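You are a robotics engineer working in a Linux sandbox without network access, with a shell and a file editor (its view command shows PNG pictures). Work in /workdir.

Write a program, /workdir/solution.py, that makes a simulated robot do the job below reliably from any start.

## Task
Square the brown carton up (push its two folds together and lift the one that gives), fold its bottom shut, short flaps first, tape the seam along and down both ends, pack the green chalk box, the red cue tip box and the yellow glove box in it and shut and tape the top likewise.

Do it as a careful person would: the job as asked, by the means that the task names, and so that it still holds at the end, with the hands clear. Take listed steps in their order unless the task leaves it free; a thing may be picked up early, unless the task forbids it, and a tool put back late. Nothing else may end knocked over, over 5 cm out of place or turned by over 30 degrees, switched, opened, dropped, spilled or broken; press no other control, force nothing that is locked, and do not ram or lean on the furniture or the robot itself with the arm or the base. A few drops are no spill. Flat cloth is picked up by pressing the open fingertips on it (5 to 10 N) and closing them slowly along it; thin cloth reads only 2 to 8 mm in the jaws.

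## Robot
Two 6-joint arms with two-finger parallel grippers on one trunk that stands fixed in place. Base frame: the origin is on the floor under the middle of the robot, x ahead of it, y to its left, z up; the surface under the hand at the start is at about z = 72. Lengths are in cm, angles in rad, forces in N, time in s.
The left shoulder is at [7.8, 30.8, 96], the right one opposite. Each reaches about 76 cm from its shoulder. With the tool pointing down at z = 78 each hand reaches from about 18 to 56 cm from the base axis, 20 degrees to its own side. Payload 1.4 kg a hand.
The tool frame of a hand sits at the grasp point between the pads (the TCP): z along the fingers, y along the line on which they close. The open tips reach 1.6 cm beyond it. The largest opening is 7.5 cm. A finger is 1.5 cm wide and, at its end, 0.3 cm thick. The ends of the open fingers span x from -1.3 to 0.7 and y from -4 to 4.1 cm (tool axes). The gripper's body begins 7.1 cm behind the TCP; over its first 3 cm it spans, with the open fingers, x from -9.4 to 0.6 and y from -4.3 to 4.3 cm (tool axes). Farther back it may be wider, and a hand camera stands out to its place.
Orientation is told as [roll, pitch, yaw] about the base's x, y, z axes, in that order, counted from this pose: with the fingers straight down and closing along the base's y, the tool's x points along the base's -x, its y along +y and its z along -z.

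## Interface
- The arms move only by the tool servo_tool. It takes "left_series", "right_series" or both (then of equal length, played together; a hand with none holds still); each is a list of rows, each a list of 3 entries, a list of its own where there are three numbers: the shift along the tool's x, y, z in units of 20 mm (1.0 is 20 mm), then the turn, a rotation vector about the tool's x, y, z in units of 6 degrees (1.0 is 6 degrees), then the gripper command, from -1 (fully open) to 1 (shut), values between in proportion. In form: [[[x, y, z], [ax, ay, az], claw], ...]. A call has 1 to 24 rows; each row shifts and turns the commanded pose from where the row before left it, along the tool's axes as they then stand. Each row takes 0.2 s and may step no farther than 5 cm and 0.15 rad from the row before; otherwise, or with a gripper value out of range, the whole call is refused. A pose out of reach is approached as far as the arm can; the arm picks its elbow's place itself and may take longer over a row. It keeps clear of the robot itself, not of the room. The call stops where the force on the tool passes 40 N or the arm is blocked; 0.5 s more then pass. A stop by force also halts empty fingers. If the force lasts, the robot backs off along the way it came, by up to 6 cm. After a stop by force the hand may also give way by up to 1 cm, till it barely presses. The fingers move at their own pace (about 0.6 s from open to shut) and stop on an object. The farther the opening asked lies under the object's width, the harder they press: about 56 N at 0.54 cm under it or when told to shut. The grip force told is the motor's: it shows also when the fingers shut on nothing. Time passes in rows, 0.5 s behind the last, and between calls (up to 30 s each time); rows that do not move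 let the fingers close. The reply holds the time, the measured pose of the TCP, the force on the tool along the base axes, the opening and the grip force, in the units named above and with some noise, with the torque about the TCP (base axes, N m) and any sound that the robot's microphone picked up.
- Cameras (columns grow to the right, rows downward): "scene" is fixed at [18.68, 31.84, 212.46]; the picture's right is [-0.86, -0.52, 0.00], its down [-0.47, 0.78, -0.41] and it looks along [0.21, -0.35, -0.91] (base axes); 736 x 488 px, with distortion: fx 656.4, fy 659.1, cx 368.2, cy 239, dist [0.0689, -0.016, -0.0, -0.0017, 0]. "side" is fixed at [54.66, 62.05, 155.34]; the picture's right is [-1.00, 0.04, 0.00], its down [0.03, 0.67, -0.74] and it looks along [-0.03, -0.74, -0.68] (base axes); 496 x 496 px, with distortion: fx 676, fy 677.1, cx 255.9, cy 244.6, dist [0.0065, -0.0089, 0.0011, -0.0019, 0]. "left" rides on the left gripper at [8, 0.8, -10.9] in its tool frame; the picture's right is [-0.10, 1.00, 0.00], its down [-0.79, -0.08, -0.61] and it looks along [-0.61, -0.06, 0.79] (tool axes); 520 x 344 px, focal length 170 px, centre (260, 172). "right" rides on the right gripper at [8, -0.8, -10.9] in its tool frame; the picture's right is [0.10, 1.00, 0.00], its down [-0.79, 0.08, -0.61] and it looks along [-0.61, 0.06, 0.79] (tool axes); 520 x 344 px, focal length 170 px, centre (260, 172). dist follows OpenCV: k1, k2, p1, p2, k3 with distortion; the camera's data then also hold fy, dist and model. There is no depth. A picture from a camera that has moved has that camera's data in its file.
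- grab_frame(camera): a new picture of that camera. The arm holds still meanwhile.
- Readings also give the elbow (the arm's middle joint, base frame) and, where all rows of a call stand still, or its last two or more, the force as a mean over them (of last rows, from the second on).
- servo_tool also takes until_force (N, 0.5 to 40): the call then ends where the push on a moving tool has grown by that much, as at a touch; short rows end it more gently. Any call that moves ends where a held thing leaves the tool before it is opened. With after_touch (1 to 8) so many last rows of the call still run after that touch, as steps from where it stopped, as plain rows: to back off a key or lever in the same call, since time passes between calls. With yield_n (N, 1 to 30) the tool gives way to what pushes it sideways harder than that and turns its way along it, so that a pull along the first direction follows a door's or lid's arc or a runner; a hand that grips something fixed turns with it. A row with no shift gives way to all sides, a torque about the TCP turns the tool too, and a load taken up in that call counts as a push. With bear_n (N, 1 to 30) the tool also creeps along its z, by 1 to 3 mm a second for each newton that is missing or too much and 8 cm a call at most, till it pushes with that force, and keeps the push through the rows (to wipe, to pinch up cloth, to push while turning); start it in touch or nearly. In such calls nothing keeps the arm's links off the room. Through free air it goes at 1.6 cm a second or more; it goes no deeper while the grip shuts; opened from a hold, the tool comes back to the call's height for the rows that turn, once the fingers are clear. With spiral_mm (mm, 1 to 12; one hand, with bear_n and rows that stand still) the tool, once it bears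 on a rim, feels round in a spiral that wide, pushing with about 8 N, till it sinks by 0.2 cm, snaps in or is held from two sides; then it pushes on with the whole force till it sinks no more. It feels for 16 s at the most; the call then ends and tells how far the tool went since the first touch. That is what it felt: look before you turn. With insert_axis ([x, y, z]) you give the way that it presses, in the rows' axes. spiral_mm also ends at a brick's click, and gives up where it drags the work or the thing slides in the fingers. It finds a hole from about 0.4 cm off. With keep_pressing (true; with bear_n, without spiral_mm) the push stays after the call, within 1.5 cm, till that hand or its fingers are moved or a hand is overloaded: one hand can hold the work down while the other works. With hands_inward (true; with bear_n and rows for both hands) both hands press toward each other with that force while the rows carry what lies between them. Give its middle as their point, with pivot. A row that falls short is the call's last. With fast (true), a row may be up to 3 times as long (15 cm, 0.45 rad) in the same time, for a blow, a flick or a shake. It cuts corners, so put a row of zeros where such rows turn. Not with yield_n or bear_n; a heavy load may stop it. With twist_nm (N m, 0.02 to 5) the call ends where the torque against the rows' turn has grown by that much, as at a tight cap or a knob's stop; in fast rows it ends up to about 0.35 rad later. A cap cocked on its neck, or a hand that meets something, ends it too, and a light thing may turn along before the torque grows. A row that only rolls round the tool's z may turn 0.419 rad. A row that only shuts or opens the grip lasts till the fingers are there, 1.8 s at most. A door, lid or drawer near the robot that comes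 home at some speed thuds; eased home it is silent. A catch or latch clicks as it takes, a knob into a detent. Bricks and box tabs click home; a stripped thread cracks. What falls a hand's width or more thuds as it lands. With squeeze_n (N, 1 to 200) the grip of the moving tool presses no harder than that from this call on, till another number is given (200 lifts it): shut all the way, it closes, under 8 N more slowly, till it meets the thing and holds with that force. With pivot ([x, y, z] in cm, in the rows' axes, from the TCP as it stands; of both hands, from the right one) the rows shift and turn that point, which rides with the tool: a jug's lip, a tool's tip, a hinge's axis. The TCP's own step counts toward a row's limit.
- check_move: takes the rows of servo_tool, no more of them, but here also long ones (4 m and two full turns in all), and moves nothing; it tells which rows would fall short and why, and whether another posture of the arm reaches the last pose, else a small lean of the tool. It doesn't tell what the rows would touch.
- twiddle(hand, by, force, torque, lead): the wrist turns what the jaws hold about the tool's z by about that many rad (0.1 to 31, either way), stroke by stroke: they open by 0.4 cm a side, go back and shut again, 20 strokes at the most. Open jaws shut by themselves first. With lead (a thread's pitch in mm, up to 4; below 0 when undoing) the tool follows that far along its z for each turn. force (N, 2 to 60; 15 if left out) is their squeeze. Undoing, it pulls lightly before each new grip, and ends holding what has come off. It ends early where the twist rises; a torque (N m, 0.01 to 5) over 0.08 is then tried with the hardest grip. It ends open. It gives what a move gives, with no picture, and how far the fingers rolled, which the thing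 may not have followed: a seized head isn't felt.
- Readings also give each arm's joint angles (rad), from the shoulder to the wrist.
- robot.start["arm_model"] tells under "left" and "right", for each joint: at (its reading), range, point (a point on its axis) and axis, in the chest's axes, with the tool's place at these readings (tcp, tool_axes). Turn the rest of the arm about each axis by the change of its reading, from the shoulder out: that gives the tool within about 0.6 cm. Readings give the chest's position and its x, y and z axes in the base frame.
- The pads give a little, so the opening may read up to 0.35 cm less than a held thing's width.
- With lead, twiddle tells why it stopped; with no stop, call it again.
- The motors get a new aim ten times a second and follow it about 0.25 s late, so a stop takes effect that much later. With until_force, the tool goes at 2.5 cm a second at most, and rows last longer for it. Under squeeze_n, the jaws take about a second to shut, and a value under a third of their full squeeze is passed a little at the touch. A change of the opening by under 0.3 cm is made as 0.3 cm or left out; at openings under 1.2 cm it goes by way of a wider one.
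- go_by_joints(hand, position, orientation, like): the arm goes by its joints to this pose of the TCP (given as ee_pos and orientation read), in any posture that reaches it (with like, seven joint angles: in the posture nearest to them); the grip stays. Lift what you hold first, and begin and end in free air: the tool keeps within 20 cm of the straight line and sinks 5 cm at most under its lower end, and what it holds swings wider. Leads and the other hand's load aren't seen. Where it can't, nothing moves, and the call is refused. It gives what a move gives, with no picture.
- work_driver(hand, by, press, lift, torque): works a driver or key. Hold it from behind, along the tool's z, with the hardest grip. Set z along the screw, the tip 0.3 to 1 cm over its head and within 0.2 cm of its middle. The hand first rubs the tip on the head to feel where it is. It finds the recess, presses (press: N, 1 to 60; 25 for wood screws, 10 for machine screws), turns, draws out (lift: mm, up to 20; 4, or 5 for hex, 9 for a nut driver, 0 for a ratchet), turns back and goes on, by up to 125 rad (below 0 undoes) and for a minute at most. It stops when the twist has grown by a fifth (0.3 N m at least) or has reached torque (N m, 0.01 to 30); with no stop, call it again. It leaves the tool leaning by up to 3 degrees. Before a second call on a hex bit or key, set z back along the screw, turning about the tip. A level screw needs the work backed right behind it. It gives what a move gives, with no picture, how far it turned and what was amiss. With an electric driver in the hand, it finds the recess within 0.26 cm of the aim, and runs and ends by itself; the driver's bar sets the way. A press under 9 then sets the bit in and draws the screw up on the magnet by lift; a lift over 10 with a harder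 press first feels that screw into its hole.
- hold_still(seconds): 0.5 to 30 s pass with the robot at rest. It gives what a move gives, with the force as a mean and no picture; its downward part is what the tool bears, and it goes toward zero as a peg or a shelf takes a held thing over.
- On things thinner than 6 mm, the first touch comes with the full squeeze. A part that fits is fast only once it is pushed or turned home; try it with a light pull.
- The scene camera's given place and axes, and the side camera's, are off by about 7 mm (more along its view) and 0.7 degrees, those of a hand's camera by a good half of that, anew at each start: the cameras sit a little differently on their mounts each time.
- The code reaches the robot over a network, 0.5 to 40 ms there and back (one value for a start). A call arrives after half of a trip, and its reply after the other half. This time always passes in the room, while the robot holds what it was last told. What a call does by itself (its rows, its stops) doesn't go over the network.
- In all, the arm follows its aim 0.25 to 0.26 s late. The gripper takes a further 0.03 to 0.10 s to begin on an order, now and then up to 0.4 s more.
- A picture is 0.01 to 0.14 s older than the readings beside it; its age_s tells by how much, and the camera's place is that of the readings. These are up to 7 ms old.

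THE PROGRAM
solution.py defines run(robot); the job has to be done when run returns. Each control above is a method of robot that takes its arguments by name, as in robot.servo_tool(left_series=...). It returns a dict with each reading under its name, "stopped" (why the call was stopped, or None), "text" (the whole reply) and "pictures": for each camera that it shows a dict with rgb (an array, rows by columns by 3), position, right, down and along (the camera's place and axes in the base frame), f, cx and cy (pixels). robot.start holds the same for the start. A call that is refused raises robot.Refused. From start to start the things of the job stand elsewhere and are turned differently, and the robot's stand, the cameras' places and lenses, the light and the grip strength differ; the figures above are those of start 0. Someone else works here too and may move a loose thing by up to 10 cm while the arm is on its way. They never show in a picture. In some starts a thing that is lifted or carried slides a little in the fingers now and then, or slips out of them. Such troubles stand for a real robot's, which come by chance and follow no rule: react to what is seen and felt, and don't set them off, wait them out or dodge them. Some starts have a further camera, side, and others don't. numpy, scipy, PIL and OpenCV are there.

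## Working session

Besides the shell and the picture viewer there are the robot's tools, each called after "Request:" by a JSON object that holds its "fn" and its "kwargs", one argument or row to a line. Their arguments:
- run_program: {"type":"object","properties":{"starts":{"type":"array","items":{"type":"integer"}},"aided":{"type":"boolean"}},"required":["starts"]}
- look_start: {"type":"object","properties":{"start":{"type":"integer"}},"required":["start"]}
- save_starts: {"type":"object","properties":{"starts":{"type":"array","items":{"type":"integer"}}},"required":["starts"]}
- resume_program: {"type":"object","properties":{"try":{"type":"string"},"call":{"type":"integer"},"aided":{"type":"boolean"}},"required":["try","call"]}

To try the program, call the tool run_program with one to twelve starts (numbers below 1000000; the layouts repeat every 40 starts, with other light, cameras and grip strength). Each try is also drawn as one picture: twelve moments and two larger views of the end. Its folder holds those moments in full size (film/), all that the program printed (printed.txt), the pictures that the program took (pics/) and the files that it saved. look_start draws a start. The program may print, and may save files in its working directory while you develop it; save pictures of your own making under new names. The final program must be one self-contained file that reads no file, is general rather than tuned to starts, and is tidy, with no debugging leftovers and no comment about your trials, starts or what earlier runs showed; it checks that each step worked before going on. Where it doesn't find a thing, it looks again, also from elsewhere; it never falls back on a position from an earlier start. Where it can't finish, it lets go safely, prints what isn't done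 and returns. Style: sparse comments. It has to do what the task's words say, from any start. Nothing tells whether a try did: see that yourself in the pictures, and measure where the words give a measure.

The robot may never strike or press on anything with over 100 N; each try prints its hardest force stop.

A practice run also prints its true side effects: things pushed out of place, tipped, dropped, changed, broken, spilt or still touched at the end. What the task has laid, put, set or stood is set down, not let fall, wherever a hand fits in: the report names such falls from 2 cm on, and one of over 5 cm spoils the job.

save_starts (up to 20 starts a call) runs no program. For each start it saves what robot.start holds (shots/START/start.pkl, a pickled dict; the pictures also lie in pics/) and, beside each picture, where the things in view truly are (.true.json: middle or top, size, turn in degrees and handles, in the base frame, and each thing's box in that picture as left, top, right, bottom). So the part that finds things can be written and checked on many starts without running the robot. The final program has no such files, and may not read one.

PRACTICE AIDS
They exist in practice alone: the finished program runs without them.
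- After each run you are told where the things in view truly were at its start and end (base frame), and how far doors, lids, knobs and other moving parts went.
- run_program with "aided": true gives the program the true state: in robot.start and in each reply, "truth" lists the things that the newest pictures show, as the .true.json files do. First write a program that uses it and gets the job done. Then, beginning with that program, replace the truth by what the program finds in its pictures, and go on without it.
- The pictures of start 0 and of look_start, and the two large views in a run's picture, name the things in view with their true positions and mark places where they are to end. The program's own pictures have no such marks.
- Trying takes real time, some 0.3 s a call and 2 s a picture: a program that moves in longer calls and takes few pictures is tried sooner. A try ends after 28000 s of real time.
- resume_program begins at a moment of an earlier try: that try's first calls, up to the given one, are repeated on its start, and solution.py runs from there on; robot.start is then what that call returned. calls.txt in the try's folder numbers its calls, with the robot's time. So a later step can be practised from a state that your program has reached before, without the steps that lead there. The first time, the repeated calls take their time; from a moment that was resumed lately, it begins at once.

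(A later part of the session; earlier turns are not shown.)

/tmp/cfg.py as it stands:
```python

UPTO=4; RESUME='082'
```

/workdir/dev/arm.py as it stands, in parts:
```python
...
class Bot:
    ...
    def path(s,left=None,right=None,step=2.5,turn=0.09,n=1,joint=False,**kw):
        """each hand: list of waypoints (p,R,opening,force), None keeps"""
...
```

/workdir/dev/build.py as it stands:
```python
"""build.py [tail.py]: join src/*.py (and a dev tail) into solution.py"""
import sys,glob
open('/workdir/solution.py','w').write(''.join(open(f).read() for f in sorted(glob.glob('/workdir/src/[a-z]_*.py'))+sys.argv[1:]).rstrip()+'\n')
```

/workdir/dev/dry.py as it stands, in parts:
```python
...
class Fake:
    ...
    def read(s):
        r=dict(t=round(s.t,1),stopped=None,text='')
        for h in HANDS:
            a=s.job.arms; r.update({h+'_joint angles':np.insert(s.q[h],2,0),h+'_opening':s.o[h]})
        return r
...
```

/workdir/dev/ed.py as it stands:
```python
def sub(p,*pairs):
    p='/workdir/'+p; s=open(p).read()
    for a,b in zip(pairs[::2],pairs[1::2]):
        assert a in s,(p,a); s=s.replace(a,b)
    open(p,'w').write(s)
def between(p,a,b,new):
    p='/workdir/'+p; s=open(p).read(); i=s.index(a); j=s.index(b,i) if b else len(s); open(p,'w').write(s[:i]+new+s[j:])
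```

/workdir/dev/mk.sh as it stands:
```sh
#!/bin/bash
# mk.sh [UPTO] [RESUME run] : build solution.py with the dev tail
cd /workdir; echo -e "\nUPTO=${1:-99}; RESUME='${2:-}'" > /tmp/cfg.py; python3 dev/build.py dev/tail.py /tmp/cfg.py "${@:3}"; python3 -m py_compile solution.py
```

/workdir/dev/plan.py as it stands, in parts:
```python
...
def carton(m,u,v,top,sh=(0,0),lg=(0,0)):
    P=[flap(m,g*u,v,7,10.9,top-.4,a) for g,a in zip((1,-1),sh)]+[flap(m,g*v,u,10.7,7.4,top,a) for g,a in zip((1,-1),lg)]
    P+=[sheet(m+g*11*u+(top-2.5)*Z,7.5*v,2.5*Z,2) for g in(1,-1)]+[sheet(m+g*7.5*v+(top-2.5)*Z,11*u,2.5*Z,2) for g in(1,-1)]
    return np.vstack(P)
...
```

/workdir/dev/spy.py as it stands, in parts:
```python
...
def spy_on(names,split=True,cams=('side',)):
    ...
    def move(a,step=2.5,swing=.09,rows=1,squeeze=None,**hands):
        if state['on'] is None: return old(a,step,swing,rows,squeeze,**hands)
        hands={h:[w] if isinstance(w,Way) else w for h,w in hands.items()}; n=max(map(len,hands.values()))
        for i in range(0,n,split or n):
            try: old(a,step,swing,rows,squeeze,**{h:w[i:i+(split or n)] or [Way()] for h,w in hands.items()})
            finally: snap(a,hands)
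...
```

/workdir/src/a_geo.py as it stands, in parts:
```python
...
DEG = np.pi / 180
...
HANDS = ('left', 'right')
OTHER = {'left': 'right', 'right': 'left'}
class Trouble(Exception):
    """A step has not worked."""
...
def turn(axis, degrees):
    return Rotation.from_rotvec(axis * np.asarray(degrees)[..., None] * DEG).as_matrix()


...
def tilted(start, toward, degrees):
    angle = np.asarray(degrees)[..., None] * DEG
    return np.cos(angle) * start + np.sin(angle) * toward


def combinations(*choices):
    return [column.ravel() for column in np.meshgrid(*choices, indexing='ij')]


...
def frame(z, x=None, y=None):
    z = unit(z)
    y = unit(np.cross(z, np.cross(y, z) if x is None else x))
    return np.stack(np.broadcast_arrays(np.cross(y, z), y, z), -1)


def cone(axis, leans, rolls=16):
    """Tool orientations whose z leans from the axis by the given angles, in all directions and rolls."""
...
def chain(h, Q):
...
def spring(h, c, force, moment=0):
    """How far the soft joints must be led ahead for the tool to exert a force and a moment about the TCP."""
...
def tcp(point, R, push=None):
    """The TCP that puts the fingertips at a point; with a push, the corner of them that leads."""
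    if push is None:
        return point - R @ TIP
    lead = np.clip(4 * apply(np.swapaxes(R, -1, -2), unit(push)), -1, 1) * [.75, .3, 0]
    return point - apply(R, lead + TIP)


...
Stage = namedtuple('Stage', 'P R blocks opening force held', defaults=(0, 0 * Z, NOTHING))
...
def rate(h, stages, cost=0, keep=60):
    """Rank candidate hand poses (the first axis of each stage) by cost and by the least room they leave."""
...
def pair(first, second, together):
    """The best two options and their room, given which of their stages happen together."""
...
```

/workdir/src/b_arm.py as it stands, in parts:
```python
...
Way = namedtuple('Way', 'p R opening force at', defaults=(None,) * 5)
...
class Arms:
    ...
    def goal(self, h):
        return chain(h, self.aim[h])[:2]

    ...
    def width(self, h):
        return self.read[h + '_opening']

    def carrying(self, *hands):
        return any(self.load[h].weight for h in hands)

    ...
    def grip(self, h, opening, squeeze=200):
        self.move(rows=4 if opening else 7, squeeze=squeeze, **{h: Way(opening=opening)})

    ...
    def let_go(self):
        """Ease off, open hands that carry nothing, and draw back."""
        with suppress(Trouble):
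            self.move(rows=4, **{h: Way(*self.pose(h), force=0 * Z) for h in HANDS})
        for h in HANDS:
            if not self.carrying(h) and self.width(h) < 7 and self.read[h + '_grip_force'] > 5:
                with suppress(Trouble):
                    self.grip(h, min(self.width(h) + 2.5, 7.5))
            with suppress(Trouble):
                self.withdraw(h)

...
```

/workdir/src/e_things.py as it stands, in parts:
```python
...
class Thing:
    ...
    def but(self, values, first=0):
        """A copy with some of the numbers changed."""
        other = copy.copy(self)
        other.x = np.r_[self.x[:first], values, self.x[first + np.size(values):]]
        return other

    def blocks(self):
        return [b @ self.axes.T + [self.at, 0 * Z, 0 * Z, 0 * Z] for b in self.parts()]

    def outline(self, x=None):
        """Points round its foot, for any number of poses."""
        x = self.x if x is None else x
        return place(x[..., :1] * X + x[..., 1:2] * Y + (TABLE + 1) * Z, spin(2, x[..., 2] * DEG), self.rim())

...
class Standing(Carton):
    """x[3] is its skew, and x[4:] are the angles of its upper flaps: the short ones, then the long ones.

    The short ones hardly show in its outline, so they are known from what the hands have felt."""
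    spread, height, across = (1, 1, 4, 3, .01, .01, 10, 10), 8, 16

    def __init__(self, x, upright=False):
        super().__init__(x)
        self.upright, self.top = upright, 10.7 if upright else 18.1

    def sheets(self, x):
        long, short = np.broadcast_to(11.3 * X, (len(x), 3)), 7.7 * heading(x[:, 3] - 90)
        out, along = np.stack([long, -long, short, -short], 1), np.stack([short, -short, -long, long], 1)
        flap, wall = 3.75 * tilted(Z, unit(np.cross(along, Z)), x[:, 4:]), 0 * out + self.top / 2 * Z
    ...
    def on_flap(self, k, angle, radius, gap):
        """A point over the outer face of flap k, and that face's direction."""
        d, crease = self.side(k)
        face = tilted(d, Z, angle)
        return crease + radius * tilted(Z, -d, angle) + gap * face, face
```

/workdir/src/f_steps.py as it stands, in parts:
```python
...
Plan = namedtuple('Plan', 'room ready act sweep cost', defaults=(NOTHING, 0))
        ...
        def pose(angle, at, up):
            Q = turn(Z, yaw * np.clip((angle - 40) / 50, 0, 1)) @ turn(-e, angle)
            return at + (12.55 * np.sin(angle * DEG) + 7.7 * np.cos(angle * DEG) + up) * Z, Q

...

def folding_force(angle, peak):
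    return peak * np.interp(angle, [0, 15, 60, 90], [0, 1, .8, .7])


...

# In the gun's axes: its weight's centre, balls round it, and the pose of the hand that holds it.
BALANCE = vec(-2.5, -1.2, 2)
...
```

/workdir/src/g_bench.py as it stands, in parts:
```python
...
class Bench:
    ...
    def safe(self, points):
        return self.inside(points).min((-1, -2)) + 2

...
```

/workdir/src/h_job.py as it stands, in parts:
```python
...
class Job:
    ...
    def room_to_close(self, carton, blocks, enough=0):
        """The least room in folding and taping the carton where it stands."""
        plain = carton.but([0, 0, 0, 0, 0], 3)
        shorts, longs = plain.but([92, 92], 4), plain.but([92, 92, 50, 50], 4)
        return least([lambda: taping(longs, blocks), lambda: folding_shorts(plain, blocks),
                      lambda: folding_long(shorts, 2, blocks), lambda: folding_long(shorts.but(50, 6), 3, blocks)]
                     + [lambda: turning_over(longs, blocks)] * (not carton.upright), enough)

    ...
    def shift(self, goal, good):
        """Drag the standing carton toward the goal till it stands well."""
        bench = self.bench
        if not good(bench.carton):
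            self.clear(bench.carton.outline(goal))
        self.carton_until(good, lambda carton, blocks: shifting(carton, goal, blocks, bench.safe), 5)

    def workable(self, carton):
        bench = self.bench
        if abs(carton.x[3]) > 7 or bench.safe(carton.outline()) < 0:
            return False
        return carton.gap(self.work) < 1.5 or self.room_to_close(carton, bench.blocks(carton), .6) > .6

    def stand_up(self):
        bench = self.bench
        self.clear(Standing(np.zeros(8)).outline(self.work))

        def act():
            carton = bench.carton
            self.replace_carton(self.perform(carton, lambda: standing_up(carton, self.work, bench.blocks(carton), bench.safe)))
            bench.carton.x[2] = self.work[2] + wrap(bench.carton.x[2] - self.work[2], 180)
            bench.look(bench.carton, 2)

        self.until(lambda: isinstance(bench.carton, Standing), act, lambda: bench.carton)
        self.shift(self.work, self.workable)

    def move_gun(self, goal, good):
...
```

```bash
cd /workdir && cut -c1-230 runs/084_start13/trace.txt | sed 's/  */ /g; s/z12.6 tilt90//; s/\[ /[/g'
```

```text
 137 276 STEP 3 folding its bottom shut
 137 276 plan folding_shorts left right room2.5 cpu0.2
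 143 287 see carton off0.1 [40.0 -3.5 145.4 -2.7 -0.0 0.0 1.5 -0.8] err [-0.2 -0.1 -0.6 1.4 1.4 0.0 1.1 -0.8]  f0.96/1.5 cpu0.5
 143 287 ACT folding_shorts
 145 289 spy [-0.1 -0.2 0.6] [-4 -1 0 0 0]  l[17.5 0.1 22.5] lag[-0.1 0.1 0.1] F[-5 -1 3] w6.0 r[-11.2 0.1 22.0] lag[0.2 0.2 0.2] F[0 2 3] w4.0
 147 292 spy [-0.3 0.2 2.6] [-2 -1 0 0 0]  l[17.6 0.1 22.4] lag[-0.1 0.2 0.0] F[-5 0 2] w6.0 r[-11.3 -0.1 22.0] lag[0.1 0.0 0.2] F[-1 1 3] w0.3
 149 293 spy [-0.3 0.2 2.6] [-2 -1 0 0 0]  l[16.0 0.0 21.9] lag[0.3 0.0 -0.4] F[5 1 -2] w6.0 r[-11.3 -0.1 22.0] lag[0.1 0.0 0.2] F[-1 1 3] w0.3
 151 295 spy [-0.3 0.2 2.6] [-2 7 0 0 0]  l[13.5 -0.0 22.2] lag[-0.3 -0.0 -0.0] F[9 1 -2] w6.0 r[-11.1 -0.1 22.0] lag[0.2 -0.0 0.2] F[-4 -1 5] w0.3
 153 296 spy [-0.3 0.2 2.6] [-2 28 0 0 0]  l[11.6 -0.0 21.5] lag[-0.3 -0.0 0.0] F[9 1 1] w6.0 r[-11.1 -0.1 22.0] lag[0.2 -0.0 0.2] F[-4 1 4] w0.3
 155 298 spy [-0.3 0.2 2.6] [-2 57 0 0 0]  l[9.6 0.0 19.7] lag[-0.4 0.0 0.2] F[7 1 2] w6.0 r[-11.2 -0.1 22.0] lag[0.2 -0.0 0.2] F[0 2 3] w0.3
 157 300 spy [-0.4 0.2 2.6] [-2 81 0 0 0]  l[8.8 0.0 17.5] lag[-0.5 0.0 0.4] F[0 0 7] w6.0 r[-11.3 -0.1 22.0] lag[0.0 0.0 0.2] F[-2 0 4] w0.3
 159 302 spy [-0.4 0.2 2.6] [-2 125 0 0 0]  l[9.2 0.0 13.5] lag[-0.3 0.0 0.5] F[0 0 6] w5.6 r[-11.3 -0.2 22.1] lag[0.0 -0.0 0.3] F[-1 0 4] w0.3
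 161 304 spy [-0.4 0.1 2.6] [-2 152 1 0 0] z12.7 tilt90 l[10.0 0.2 13.2] lag[-0.3 0.2 -0.2] F[-8 0 -1] w2.5 r[-11.5 -0.2 22.1] lag[-0.1 -0.1 0.3] F[0 0 2] w0.3
 163 305 spy [-0.4 0.1 2.6] [-2 152 1 0 0]  l[10.0 0.2 13.2] lag[-0.2 0.2 -0.3] F[-7 0 -1] w2.5 r[-11.4 -0.2 22.1] lag[-0.0 -0.1 0.3] F[1 3 2] w4.0
 165 307 spy [-0.3 0.1 2.6] [-2 152 1 0 0]  l[10.1 0.2 13.2] lag[-0.1 0.2 -0.3] F[-7 0 -1] w2.5 r[-19.3 0.9 24.6] lag[-0.9 0.0 -0.0] F[8 5 -4] w6.0
 167 308 spy [-0.3 0.1 2.6] [-2 152 1 0 0]  l[10.1 0.2 13.2] lag[-0.1 0.2 -0.3] F[-7 1 -1] w2.5 r[-17.5 -0.8 22.7] lag[0.2 0.2 0.3] F[-1 0 3] w6.0
 169 309 spy [-0.3 0.1 2.6] [-2 152 1 0 0]  l[10.1 0.2 13.2] lag[-0.1 0.2 -0.3] F[-6 1 -2] w2.5 r[-15.4 -0.8 21.8] lag[0.3 0.2 -0.6] F[-9 -7 3] w6.0
 171 310 spy [-0.2 0.0 2.6] [-2 152 8 0 0] z12.7 tilt90 l[10.1 0.1 13.3] lag[-0.2 0.1 -0.2] F[-2 0 0] w2.5 r[-13.8 -0.9 21.7] lag[0.1 0.1 -0.6] F[-11 -6 2] w6.0
 173 312 spy [-0.1 -0.0 3.6] [-5 152 21 0 0]  l[10.1 0.1 13.3] lag[-0.2 0.1 -0.2] F[-3 1 -1] w2.6 r[-12.5 -1.1 21.3] lag[-0.5 -0.1 -0.2] F[-12 -6 5] w5.9
 175 313 spy [-0.1 -0.0 3.6] [-5 152 50 -2 0]  l[10.2 0.1 13.2] lag[-0.1 0.1 -0.2] F[-3 0 -1] w2.5 r[-10.7 -1.2 19.9] lag[-0.7 -0.1 0.4] F[-10 -4 6] w6.0
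 177 315 spy [-0.1 -0.1 3.6] [-5 152 54 -2 0]  l[10.3 0.1 13.2] lag[0.0 0.1 -0.2] F[-7 -1 0] w2.5 r[-11.9 -2.1 18.9] lag[-2.4 -1.0 1.8] F[-7 -2 11] w6.0
 177 315 STOPPED a short flap does not go down
```

```bash
cd /workdir && cat dev/ed.py && python3 - <<'E'
import sys; sys.path.insert(0,'dev')
from ed import *
between('f_steps','def folding_force(','# In the gun\'s axes','''def bend(arms, h, d, at, first=0, backed=True):
    """Push a flap in along its arc, as hard as its crease asks for; the other hand bears against that."""
    force = 4
    for angle in np.linspace(first, 90, 2 + int(85 - first) // 15)[1:]:
        face = tilted(d, Z, angle)
        for _ in range(4):
            arms.move(step=.7, **{h: at(angle)._replace(force=-force * face), OTHER[h]: Way(force=backed * force * (face @ d) * d)})
            lag, before = (arms.pose(h)[0] - arms.goal(h)[0]) @ face, force
            force = np.clip(force + .8 * lag / arms.give(h, face), 1, 13)
            if abs(force - before) < 1.5 or abs(lag) < .6:
                break
        if lag > 1.5:
            raise Trouble('a flap does not go down')


def over_end(carton, k, R, aside, angle, opening=7.5, gap=.2):
    """The TCP for the inner finger to push short flap k; past 90 degrees the jaws straddle the end wall."""
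    d, crease = carton.side(k)
    y = R[..., 1] * np.sign(R[..., 1] @ d)[..., None]
    aside = np.cross(d, Z) * np.asarray(aside)[..., None]
    if angle > 90:
        return tcp(crease + (.4 + gap) * d - 3.5 * Z + aside - y * opening / 2 + y * Z * opening, R)
    point = carton.on_flap(k, angle, np.interp(angle, [0, 90], [6, 5.3]), gap + .4)[0]
    return tcp(point + aside + y * (opening / 2 + .3 * np.cos(angle * DEG)), R)


def folding_shorts(carton, blocks):
    """Each hand folds a short flap in and clamps it far past flat; the right one steadies the carton first."""
    options, found, end = {}, {}, {'left': 0, 'right': 1}
    walls, steady = blocks + carton.blocks()[6:8], carton.x[5] < 12
    for h, k in end.items():
        d = carton.side(k)[0]
        side, lean, flip, aside = combinations(np.arange(-40, 41, 5), (0, 8, 16), (1, -1), range(-3, 4))
        square = turn(d, side) @ frame(-Z, y=flip[:, None] * d)
        R = turn(np.cross(Z, d), lean) @ square
        pinch = tcp(carton.on_flap(k, 0, 4.5, .2)[0], square)
        stages = [Stage(over_end(carton, k, R, aside, *at), R, walls, 7.5)
                  for at in ((0, 7.5, 2.5), (45, 7.5, 1), (90, 7.5, .5), (150, 2.6, 0))]
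        if h == 'right':
            stages += [Stage(pinch - back * square[..., 2], square, walls, 4) for back in (0, 5)]
        options[h], found[h] = rate(h, stages, (lean + 12 * abs(aside)) / 50 + abs(side) / 80), (R, aside, square, pinch)
    *picks, spare = pair(options['left'], options['right'], [(0, 5), (2, 4), (3, 4), (3, 0), (3, 2), (3, 3), (2, 2)])
    found = {h: [column[i] for column in found[h]] for h, i in zip(HANDS, picks)}
    square, pinch = found['right'][2:]

    def at(h, angle, opening=7.5, gap=.2, up=0):
        R, aside = found[h][:2]
        return Way(over_end(carton, end[h], R, aside, angle, opening, gap) + up * Z, R, opening)

    def push(arms, h, backed):
        arms.move(step=1.2, **{h: at(h, 0, gap=.8)})
        carton.x[4 + end[h]] = 30
        bend(arms, h, carton.side(end[h])[0], lambda angle: at(h, angle), 0, backed)
        arms.move(step=.6, **{h: [at(h, 110, 7.5, 1.8, 2), at(h, 125, 6, 1.2)]})
        if (arms.pose(h)[0] - arms.goal(h)[0])[2] > 2:
            raise Trouble('the fingers do not get over an end wall')
        arms.move(rows=6, **{h: at(h, 150, 2.6, 0)._replace(force=0 * Z)})

    def act(arms):
        if steady:
            arms.move(step=1.2, right=Way(pinch))
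            arms.grip('right', 0, 30)
        push(arms, 'left', steady)
        if steady:
            arms.grip('right', 4)
            wait = at('right', 0, gap=2.5)
            arms.move(right=[Way(pinch - 5 * square[:, 2]), wait._replace(p=wait.p - 3 * wait.R[:, 2]), wait])
        push(arms, 'right', True)
        arms.wait(6)
        arms.move(rows=4, **{h: at(h, 125, 6, 1) for h in HANDS})
        arms.move(step=1, **{h: [at(h, 90), at(h, 90, up=4)] for h in HANDS})
        return carton.but([92, 92], 4)

    return Plan(spare, {'left': at('left', 0, gap=2.5), 'right': Way(pinch - 5 * square[:, 2], square, 4) if steady
                        else at('right', 0, gap=2.5)}, act)


def folding_long(carton, k, blocks):
    """One hand folds a long flap down and holds it there; the other one backs the opposite wall."""
    h, (d, _), rest = HANDS[k - 2], carton.side(k), np.clip(carton.x[4 + k], -20, 60)
    R, S = cone(-Z, (0, 10, 20, 30, 40, 50)), cone(-Z, (15, 30, 45, 60, 75))
    wall = carton.side(k ^ 1)[1] - .4 * d - 1.5 * Z

    def at(R, angle, gap=.2):
        point, face = carton.on_flap(k, angle, np.interp(angle, [0, 90], [6, 5.4]), gap)
        return tcp(point, R, -face)

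    push = rate(h, [Stage(at(R, a, gap), R, blocks + carton.but(a, 4 + k).blocks())
                    for a, gap in ((rest, 3.5), (rest, 1.2), (60, 1.2), (90, 1.2))], R[:, 2, 2] + 1)
    back = rate(OTHER[h], [Stage(tcp(wall - gap * d, S, d), S, blocks + carton.blocks()) for gap in (3.5, 1)], (S[:, 2, 2] + 1) / 2)
    i, j, spare = pair(push, back, [(0, 0), (1, 1), (2, 1), (3, 1)])
    R, S = R[i], S[j]
    stop = tcp(wall, S, d)

    def act(arms):
        arms.move(step=1.2, **{h: Way(at(R, rest, .8)), OTHER[h]: Way(stop)})
        carton.x[4 + k] = 30
        try:
            bend(arms, h, d, lambda angle: Way(at(R, angle)), rest)
        except Trouble:
            if carton.x[4 + (k ^ 1)] < 30:
                carton.x[4:6] = 75
            raise
        arms.wait(6)
        arms.move(step=1, **{h: [Way(at(R, a), force=0 * Z) for a in (75, 60, 45, 30)] + [Way(at(R, 25, 2.5))]})
        arms.move(**{OTHER[h]: Way(stop - 3 * d)})
        return carton.but(50, 4 + k)

    return Plan(spare, {h: Way(at(R, rest, 3.5), R, 0), OTHER[h]: Way(stop - 3.5 * d, S, 0)}, act)


''')
sub('b_arm','''    def carrying(self''','''    def give(self, h, direction):
        """How far (cm) a newton bends the arm in a direction."""
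        c = chain(h, self.aim[h])
        return (chain(h, self.aim[h] + spring(h, c, direction)).P - c.P) @ direction

    def carrying(self''')
sub('b_arm','''            if not self.carrying(h) and self.width(h) < 7 and self.read[h + '_grip_force'] > 5:
                with suppress(Trouble):
                    self.grip(h, min(self.width(h) + 2.5, 7.5))''','''            if not self.carrying(h) and self.width(h) < 7:
                with suppress(Trouble):
                    self.grip(h, min(self.width(h) + 3.5, 7.5))''')
sub('e_things','''    The short ones hardly show in its outline, so they are known from what the hands have felt."""
    spread, height, across = (1, 1, 4, 3, .01, .01, 10, 10), 8, 16
''','''    Only a long flap that is folded in shows well in its outline; the others are known from what the hands have done."""
    height, across = 8, 16

    @property
    def spread(self):
        return np.r_[1, 1, 4, 3, .01, .01, np.where(self.x[6:] > 8, 10, .01)]
''')
sub('h_job','''    def workable(self, carton):
        bench = self.bench
        if abs(carton.x[3]) > 7 or bench.safe(carton.outline()) < 0:
            return False
        return carton.gap(self.work) < 1.5 or self.room_to_close(carton, bench.blocks(carton), .6) > .6
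''','''    def workable(self, carton, spare=.6):
        bench = self.bench
        if abs(carton.x[3]) > 7 or bench.safe(carton.outline()) < -1:
            return False
        return carton.gap(self.work) < 2 or self.room_to_close(carton, bench.blocks(carton), spare) > spare
''')
sub('h_job','''                self.shift(self.work, self.workable)
            if carton.x[4:6]''','''                self.shift(self.work, lambda carton: self.workable(carton, .1))
            if carton.x[4:6]''')
E
cat > /tmp/x.py <<'E'
spy_on(['folding_shorts','folding_long'],0)
E
dev/mk.sh 4 082 dev/spy.py /tmp/x.py
```

```text
def sub(p,*pairs):
    p='/workdir/'+p; s=open(p).read()
    for a,b in zip(pairs[::2],pairs[1::2]):
        assert a in s,(p,a); s=s.replace(a,b)
    open(p,'w').write(s)
def between(p,a,b,new):
    p='/workdir/'+p; s=open(p).read(); i=s.index(a); j=s.index(b,i) if b else len(s); open(p,'w').write(s[:i]+new+s[j:])Traceback (most recent call last):
  File "<stdin>", line 3, in <module>
  File "/workdir/dev/ed.py", line 7, in between
    p='/workdir/'+p; s=open(p).read(); i=s.index(a); j=s.index(b,i) if b else len(s); open(p,'w').write(s[:i]+new+s[j:])
                       ~~~~^^^
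FileNotFoundError: [Errno 2] No such file or directory: '/workdir/f_steps'
```

Request:
{"fn": "resume_program", "kwargs": {
  "try": "082_start13",
  "call": 137,
  "aided": true
}}

```text
start 13: the program ran to its end; ended at 537 s after 194 calls; force stops 0; side effects: none; picture: runs/085_start13/film.png
truly, at the start (base frame, cm): brown carton middle [36.6, -1.5, 72.2], turned -145.0 degrees; green chalk box middle [44.5, 18.3, 73.4], turned 23.0 degrees; brown carton inside top [34.0, 2.2, 79.8], turned -145.0 degrees; red cue tip box middle [66.0, 6.2, 73.5], turned 132.0 degrees; yellow glove box middle [56.1, 4.8, 73.7], turned 129.0 degrees; brown carton back wall middle [24.3, -10.1, 73.1], turned to 178.0 degrees (shut 90.0, open 0.0); brown carton back top flap middle [29.3, -17.4, 73.1], turned to 0.0 degrees (shut 90.0, open 0.0); brown carton front top flap middle [41.6, -8.8, 72.2], turned to 0.0 degrees (shut 90.0, open 0.0); brown carton left wall middle [39.5, 0.5, 72.8], turned to 2.0 degrees (shut 90.0, open 0.0); brown carton left top flap middle [44.3, -6.5, 72.8], turned to 0.0 degrees (shut 90.0, open 0.0); brown carton back bottom flap middle [19.2, -2.8, 73.1], turned to 0.0 degrees (shut 90.0, open 0.0); brown carton front bottom flap middle [31.5, 5.8, 72.2], turned to 0.0 degrees (shut 90.0, open 0.0); brown carton right bottom flap middle [16.5, -5.1, 72.4], turned to -0.0 degrees (shut 90.0, open 0.0); brown carton left bottom flap middle [34.6, 7.5, 72.8], turned to 0.0 degrees (shut 90.0, open 0.0); red tape gun middle [10.9, -32.0, 74.9], turned -23.0 degrees; carton leaflet middle [50.0, -39.2, 85.3], turned -136.0 degrees
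truly, at the end (base frame, cm): brown carton middle [36.6, -9.7, 84.6], turned -33.0 degrees; green chalk box middle [44.5, 18.3, 73.4], turned 23.0 degrees; brown carton inside top [40.8, -3.3, 89.1], turned -33.0 degrees; red cue tip box middle [66.0, 6.2, 73.5], turned 132.0 degrees; yellow glove box middle [57.1, 5.1, 73.7], turned 124.0 degrees; brown carton front bottom flap middle [38.2, -7.2, 92.1], turned to 50.6 degrees (shut 90.0, open 0.0); brown carton right bottom flap middle [47.0, -7.4, 89.5], turned to 87.3 degrees (shut 90.0, open 0.0); brown carton right wall middle [50.2, -9.5, 84.6], turned to 89.6 degrees (shut 90.0, open 0.0); brown carton left bottom flap middle [34.7, 0.8, 89.1], turned to 93.8 degrees (shut 90.0, open 0.0); brown carton back bottom flap middle [43.5, 0.6, 92.1], turned to 51.9 degrees (shut 90.0, open 0.0); brown carton left wall middle [31.5, 2.9, 84.6], turned to 89.6 degrees (shut 90.0, open 0.0); brown carton back wall middle [45.1, 3.1, 84.6], turned to 90.4 degrees (shut 90.0, open 0.0); brown carton front top flap middle [36.6, -9.6, 75.8], turned to 2.0 degrees (shut 90.0, open 0.0); brown carton right top flap middle [50.2, -9.5, 76.2], turned to 0.0 degrees (shut 90.0, open 0.0); carton leaflet middle [50.0, -39.2, 85.3], turned -136.0 degrees; brown carton left top flap middle [31.6, 2.8, 76.2], turned to 1.2 degrees (shut 90.0, open 0.0)
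truly, parts that move: brown carton back wall turns from 90 (shut) to 0 (open) degrees: 178 at the start, 88.8 to 178 on the way, 90.4 at the end; brown carton back top flap turns from 90 (shut) to 0 (open) degrees: 0 at the start, -3.6 to 3.1 on the way, 0.4 at the end; brown carton front top flap turns from 90 (shut) to 0 (open) degrees: 0 at the start, 0 to 7.4 on the way, 2 at the end; brown carton left wall turns from 90 (shut) to 0 (open) degrees: 2 at the start, 2 to 91.2 on the way, 89.6 at the end; brown carton left top flap turns from 90 (shut) to 0 (open) degrees: 0 at the start, 0 to 1.3 on the way, 1.2 at the end; brown carton back bottom flap turns from 90 (shut) to 0 (open) degrees: 0 at the start, -4.6 to 90.3 on the way, 51.9 at the end; brown carton front bottom flap turns from 90 (shut) to 0 (open) degrees: 0 at the start, 0 to 88 on the way, 50.6 at the end; brown carton right bottom flap turns from 90 (shut) to 0 (open) degrees: -0 at the start, -0 to 145.3 on the way, 87.3 at the end
Trouble: a long flap does not go down
END t537
```

```bash
cd /workdir && cat > dev/sp.sh <<'E'
#!/bin/bash
# sp.sh RUN [from] [to]: spy trace
cd /workdir; awk -v a=${2:-0} -v b=${3:-99999} '$1+0>=a && $1+0<=b' runs/$1/trace.txt | grep -v " done " | sed 's/  */ /g; s/ z12.[567] tilt90//; s/\[ /[/g; s/ cpu[0-9.]*//; s/ spy//; s/-0\.0/0/g; s/\b0\././g; s/; the commanded pose is now the measured one//' | cut -c1-200
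E
chmod +x dev/sp.sh; dev/sp.sh 085_start13
```

```text
 137 276 STEP 3 folding its bottom shut
 137 276 plan folding_shorts left right room2.5
 143 287 see carton off0.1 [39.9 -3.5 145.3 -2.8 0 .0 2.0 -.9] err [-.2 -.1 -.7 1.3 1.4 .0 1.6 -.9] f0.96/1.5
 143 287 ACT folding_shorts
 145 289 [-.1 -.2 .7] [-4 -1 0 0 0] l[17.5 .2 22.5] lag[-.1 .2 .2] F[-6 0 3] w6.0 r[-11.3 .1 22.1] lag[.1 .2 .3] F[0 2 2] w4.0
 147 292 [-.4 .1 2.7] [-2 -1 0 0 0] l[17.5 .1 22.5] lag[-.1 .2 .1] F[-5 -1 2] w6.0 r[-11.4 0 22.1] lag[-.1 .1 .3] F[-1 2 4] w0.3
 149 293 [-.4 .1 2.7] [-2 -1 0 0 0] l[16.0 .0 22.0] lag[.3 .0 -.4] F[5 1 -2] w6.0 r[-11.4 0 22.1] lag[-.1 .1 .3] F[-1 2 3] w0.3
 151 298 [-.4 .1 2.7] [-2 80 0 0 0] l[8.7 .1 17.6] lag[-.6 .1 .5] F[0 1 6] w6.0 r[-11.3 -.1 22.0] lag[.0 .1 .2] F[1 3 2] w0.3
 153 300 [-.4 .1 2.7] [-2 125 0 0 0] l[9.2 .1 13.6] lag[-.3 .1 .6] F[-1 0 7] w5.6 r[-11.3 -.1 22.1] lag[0 .0 .3] F[1 2 3] w0.3
 155 302 [-.6 .1 2.7] [-2 152 1 0 0] l[9.9 .3 13.3] lag[-.4 .2 -.1] F[-8 1 -2] w2.5 r[-11.5 -.1 22.1] lag[-.1 0 .3] F[0 0 2] w0.3
 157 303 [-.4 .1 2.7] [-2 152 1 0 0] l[10.0 .2 13.3] lag[-.2 .2 -.2] F[-7 0 -1] w2.5 r[-11.5 -.1 22.1] lag[-.1 0 .3] F[0 1 2] w4.0
 159 305 [-.3 .1 2.7] [-2 152 1 0 0] l[10.1 .2 13.3] lag[-.2 .2 -.1] F[-7 0 -1] w2.5 r[-17.8 -.8 22.8] lag[-.1 .2 .4] F[-2 -2 3] w6.0
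 161 306 [-.3 .0 2.7] [-2 152 1 0 0] l[10.1 .2 13.3] lag[-.2 .2 -.1] F[-6 1 0] w2.5 r[-15.6 -.8 21.6] lag[.1 .2 -.8] F[-9 -7 3] w6.0
 163 311 [0 -.2 3.7] [-4 151 55 -2 0] l[10.3 .1 13.3] lag[.0 .1 -.2] F[-6 -1 0] w2.5 r[-11.5 -1.7 19.0] lag[-2.0 -.6 1.8] F[-6 0 12] w6.0
 165 313 [0 -.4 3.7] [-4 152 37 -1 0] l[10.4 .0 13.3] lag[.1 .0 -.2] F[-5 1 0] w2.5 r[-13.7 -3.4 17.8] lag[-4.0 -2.2 4.7] F[-4 1 11] w5.5
 167 315 [.6 .1 1.7] [-4 152 27 -1 0] l[10.9 .2 13.2] lag[.6 .1 -.2] F[-4 1 1] w2.5 r[-12.4 -1.6 14.5] lag[-2.0 -.5 1.1] F[4 5 1] w2.6
 170 323 [2.1 .3 .7] [-2 127 27 -1 0] l[10.8 .1 13.1] lag[1.3 .1 .0] F[10 0 3] w5.7 r[-12.3 -1.5 14.2] lag[-2.7 -.4 1.2] F[-12 -3 3] w5.6
 172 325 [3.3 .4 -1.3] [-3 127 27 0 0] z18.8 tilt91 l[11.8 -.2 19.3] lag[2.3 -.2 -1.7] F[3 0 -5] w5.9 r[-11.4 -.9 20.2] lag[-1.9 .1 -.8] F[-3 1 -5] w6.0
 177 329 see carton off10.6 [36.7 2.2 125.7 -2.1 92.0 92.0 -.5 -3.1] err [.0 .1 -.3 .6 -.6 65.0 -.6 -3.1] f0.88/2.5 f0.88/2.5
 177 329 plan shifting left room3.0
 181 335 see carton off0.1 [36.7 2.3 125.5 -2.1 92.0 92.0 9.7 -3.4] err [0 .2 -.5 .6 -.6 65.0 9.6 -3.4] f0.89/1.9
 181 335 ACT shifting
 192 350 see carton off0.9 [40.5 -3.6 143.9 -2.6 92.0 92.0 6.4 -2.5] err [0 .1 -1.1 .2 -.6 65.0 6.3 -2.5] f0.90/2.6
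 192 350 plan folding_long left right room2.7
 197 357 see carton off0.2 [40.4 -3.6 144.3 -3.6 92.0 92.0 -3.1 -1.1] err [-.1 .0 -.7 -.8 -.6 65.0 -3.2 -1.1] f0.83/1.5
 197 357 ACT folding_long
 199 359 [-.1 -.1 .7] [-2 92 27 0 0] l[-.4 -8.7 23.7] lag[0 .2 -.2] F[-10 -2 5] w0.0 r[.7 8.3 15.9] lag[.1 .2 -.2] F[3 5 0] w0.0
 201 362 [.0 .4 .7] [0 92 27 2 2] l[.1 -7.5 23.2] lag[.5 -3.1 1.4] F[-4 -13 14] w0.0 r[.6 8.4 15.7] lag[.0 .3 -.3] F[3 10 1] w0.0
 201 362 TROUBLE a long flap does not go down @ act:1367 < act:2206 < act:2250 < perform:1796 < perform:2254 < perform:2208 < step:1801 < act:2024
 211 374 see carton off0.8 [40.7 -3.2 145.3 -2.1 75.0 75.0 4.5 -1.1] err [-.1 .0 -.7 .4 -17.5 48.0 3.1 -2.5] f0.92/2.4
 211 374 plan folding_shorts left right room2.3
 216 384 see carton off0.7 [40.3 -3.5 146.0 -1.0 75.0 75.0 -4.9 3.0] err [-.5 -.3 0 1.5 -17.5 48.0 -6.3 1.6] f0.95/1.1
 216 384 plan folding_shorts left right room1.6
 218 387 ACT folding_shorts
 220 388 [-.3 -.5 .0] [-2 92 27 1 1] l[16.0 .2 21.9] lag[.3 .2 -.5] F[5 1 -3] w6.0 r[-17.8 1.0 22.3] lag[0 0 -1.0] F[-2 -2 -2] w6.0
 222 392 [-.3 -.5 .0] [-2 98 27 1 1] l[10.1 -.3 16.4] lag[.7 -.2 -.7] F[0 1 4] w6.0 r[-17.8 .9 22.3] lag[0 -.1 -1.0] F[-3 -2 -2] w6.0
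 224 394 [-.2 -.5 .0] [-2 133 27 1 1] l[9.7 0 13.0] lag[.2 0 -.1] F[-1 1 5] w5.6 r[-17.8 .9 22.4] lag[0 -.1 -.9] F[-2 -2 -2] w6.0
 226 396 [-.3 -.5 .0] [-3 154 27 1 1] z12.8 tilt90 l[10.1 .1 13.0] lag[-.1 .1 -.4] F[-6 0 -1] w2.6 r[-17.8 .9 22.4] lag[0 -.1 -.9] F[-2 -1 -2] w6.0
 228 397 [-.3 -.5 .0] [-3 154 27 1 1] z12.8 tilt90 l[10.1 .1 13.0] lag[-.1 .1 -.4] F[-8 1 -1] w2.6 r[-15.7 1.0 22.5] lag[.1 .0 -.8] F[-9 -8 3] w6.0
 230 402 [-.1 -.5 -1.0] [-4 153 67 -4 1] l[10.3 -.1 12.9] lag[.0 -.1 -.5] F[-7 -1 -1] w2.6 r[-9.8 1.4 19.5] lag[-.3 .4 1.6] F[-4 -2 12] w6.0
 232 404 [-.2 -.8 -1.0] [-2 152 127 -1 1] l[10.2 -.2 13.0] lag[-.1 -.2 -.4] F[-4 0 -3] w2.6 r[-9.9 .9 14.8] lag[-.5 0 1.0] F[-1 0 6] w5.6
 233 406 ! [('stopped', 'stopped in row 4 (right hand): the held thing left the tool')]
 235 407 [-.3 -.9 .0] [-1 152 145 -1 1] l[10.2 -.1 13.1] lag[-.1 -.1 -.4] F[0 0 -1] w2.6 r[-10.3 .7 14.7] lag[-.1 -.3 .9] F[5 7 1] w2.5
 238 414 [-.2 -.8 .0] [-1 130 128 -1 1] l[9.0 0 12.7] lag[-.5 .0 -.3] F[6 1 0] w5.6 r[-9.1 .8 14.0] lag[.3 -.2 .2] F[-4 -5 3] w5.7
 240 417 [-.4 -.7 .0] [-1 94 87 -1 1] l[9.1 -.1 19.9] lag[-.3 -.1 -1.1] F[0 0 -3] w6.0 r[-9.2 .9 20.8] lag[.2 -.1 -1.1] F[0 0 -4] w6.0
 246 422 see carton off0.8 [40.9 -3.0 145.9 -1.3 92.0 92.0 -2.8 -1.2] err [-.1 .1 -.1 .1 -2.2 4.8 -1.4 -2.6] f0.94/2.5
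 246 422 plan folding_long left right room2.6
 252 433 see carton off0.2 [40.7 -3.1 145.5 -1.7 92.0 92.0 -4.1 0] err [-.2 .0 -.5 -.2 -2.2 4.8 -2.7 -1.4] f0.87/1.5
 252 433 ACT folding_long
 254 435 [-.2 -.1 .5] [-1 94 87 -1 1] l[-.4 -9.8 22.7] lag[-.3 .2 -.9] F[-8 -3 2] w0.0 r[.9 8.4 15.6] lag[.5 .4 -.4] F[3 5 0] w0.0
 256 438 [-.2 .1 1.5] [-2 94 87 29 1] l[-.7 -6.1 21.3] lag[-.4 -1.6 -.5] F[-6 -8 7] w0.0 r[.8 8.1 15.8] lag[.4 .1 -.2] F[3 11 1] w0.0
 258 441 [-.2 .7 1.5] [-2 94 87 15 2] l[-1.4 -7.3 17.8] lag[-.9 -4.5 -.2] F[0 -9 8] w0.0 r[.8 8.7 15.5] lag[.4 .7 -.5] F[4 7 2] w0.0
 261 451 [.2 .0 3.5] [0 93 87 12 1] l[-.4 -8.0 22.8] lag[-.3 .0 -1.1] F[7 1 -3] w0.0 r[.4 8.3 15.7] lag[.0 .3 -.3] F[2 5 0] w0.0
 263 452 [.2 .0 3.5] [0 93 87 12 1] l[-.4 -8.1 22.8] lag[-.3 .0 -1.1] F[6 2 -2] w0.0 r[0 11.0 16.0] lag[-.4 -.1 0] F[-2 -4 1] w0.0
 268 456 see carton off0.5 [40.6 -3.4 146.4 -1.4 92.0 92.0 13.5 -1.0] err [-.2 .1 -.6 .3 -1.9 5.0 1.2 -2.4] f0.95/2.4
 268 456 plan folding_long left right room3.0
 273 461 see carton off0.2 [40.6 -3.4 147.1 -1.3 92.0 92.0 11.9 -.7] err [-.2 .1 .1 .5 -1.9 5.0 -.4 -2.1] f0.89/.9
 273 461 ACT folding_long
 275 462 [-.3 0 -.1] [-1 93 87 12 1] l[-.6 -8.1 22.8] lag[-.2 .0 -1.0] F[-9 -2 2] w0.0 r[0 8.6 15.7] lag[.3 .3 -.1] F[4 5 0] w0.0
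 277 465 [-.3 -.1 -.1] [-1 93 88 45 1] l[-.5 -4.7 21.4] lag[-.1 -.3 -.5] F[-7 -5 7] w0.0 r[-.3 8.1 15.9] lag[.1 -.2 .1] F[4 7 0] w0.0
 279 468 [-.3 .6 -.1] [-1 93 87 35 1] l[-1.9 -6.6 18.7] lag[-1.1 -3.8 .5] F[-2 -6 13] w0.0 r[-.1 9.0 15.5] lag[.3 .6 -.3] F[2 5 3] w0.0
 282 477 [.2 -.5 .9] [0 93 87 21 1] l[-.8 -8.1 23.3] lag[-.4 -.1 -.7] F[11 2 -4] w0.0 r[-.5 8.7 15.5] lag[-.1 .3 -.3] F[4 4 0] w0.0
 284 478 [.2 -.5 .9] [0 93 87 21 1] l[-.7 -8.0 23.3] lag[-.3 -.1 -.7] F[10 1 -4] w0.0 r[-.7 11.5 15.4] lag[-.3 .1 -.3] F[-4 -4 -1] w0.0
 289 482 see carton off0.5 [40.6 -3.3 145.6 1.4 92.0 92.0 22.2 -.7] err [-.2 .1 -.4 1.0 -1.8 5.0 .4 -2.1] f0.96/2.3
 289 482 plan folding_long left right room3.0
 294 487 see carton off0.2 [40.5 -3.3 146.3 1.5 92.0 92.0 21.1 -.5] err [-.3 .1 .3 1.1 -1.8 5.0 -.7 -1.9] f0.90/.9
 294 487 ACT folding_long
 296 489 [-.3 -.1 -.3] [0 93 87 21 1] l[-.7 -7.2 23.0] lag[-.3 .1 -.7] F[-9 -2 4] w0.0 r[.1 8.6 15.7] lag[.5 .2 -.1] F[4 6 0] w0.0
 298 492 [-.3 -.2 -.3] [0 93 87 53 1] l[-.6 -4.0 21.0] lag[-.2 .4 -.8] F[-10 -4 8] w0.0 r[-.3 8.0 15.9] lag[.1 -.3 .1] F[4 8 1] w0.0
 300 494 [-.3 -.1 -.3] [0 93 90 90 1] l[-.6 -2.9 17.8] lag[.1 -.3 -.3] F[-1 -2 9] w0.0 r[-.2 8.2 15.7] lag[.2 -.1 -.1] F[4 4 0] w0.0
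 303 504 [-.3 -.2 -.3] [0 93 87 52 1] l[-.9 -8.1 23.1] lag[-.4 -.1 -1.0] F[10 1 -3] w0.0 r[-.3 8.2 15.7] lag[.1 -.1 -.1] F[4 3 0] w0.0
 305 505 [-.3 -.2 -.3] [0 93 87 52 1] l[-.7 -8.1 23.1] lag[-.3 -.1 -1.0] F[10 2 -4] w0.0 r[-.7 11.2 15.6] lag[-.3 -.1 -.2] F[-4 -4 -1] w0.0
 310 509 see carton off0.4 [40.7 -3.2 145.6 .7 92.0 92.0 54.2 -.9] err [-.2 .1 -.4 .3 -1.8 4.8 1.8 -2.3] f0.90/2.6
 310 509 plan folding_long right left room2.5
 315 515 see carton off0.4 [40.4 -3.3 146.0 1.0 92.0 92.0 50.0 1.2] err [-.5 .0 .0 .6 -1.8 4.8 -2.4 -.2] f0.91/1.7
 315 515 ACT folding_long
 317 516 [-.4 -.2 0] [0 93 87 52 1] l[-.8 -8.4 14.7] lag[0 .2 -1.3] F[-11 -5 0] w0.0 r[-.2 9.5 23.4] lag[.2 .1 -.2] F[3 6 -3] w0.0
 319 520 [-.4 -.2 0] [0 93 87 51 44] l[-.8 -8.3 14.7] lag[-.1 .4 -1.3] F[-4 -5 -1] w0.0 r[0 3.8 21.8] lag[.0 -.2 .1] F[3 11 4] w0.0
 321 522 [-.4 -.3 0] [0 93 89 51 85] l[-.8 -8.6 14.7] lag[-.1 .1 -1.4] F[-3 -1 -1] w0.0 r[0 2.0 18.3] lag[-.3 -.1 .3] F[-1 0 8] w0.0
 324 532 [-.4 -.2 1.0] [0 93 87 51 50] l[-.9 -8.5 14.7] lag[-.2 .2 -1.3] F[-5 -1 -1] w0.0 r[-.4 7.5 23.6] lag[-.1 -.2 -.2] F[-3 -7 3] w0.0
 326 533 [-.4 -.2 1.0] [0 93 87 51 50] l[-1.2 -12.2 15.9] lag[-.4 -.5 -.1] F[12 4 -2] w0.0 r[-.3 7.5 23.7] lag[-.1 -.1 -.2] F[-4 -7 2] w0.0
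 331 537 see carton off0.4 [40.7 -3.2 145.6 0 92.0 92.0 55.7 51.0] err [-.2 .1 -1.4 .6 -1.8 4.7 3.8 .4] f0.88/2.7
 331 537 END
```

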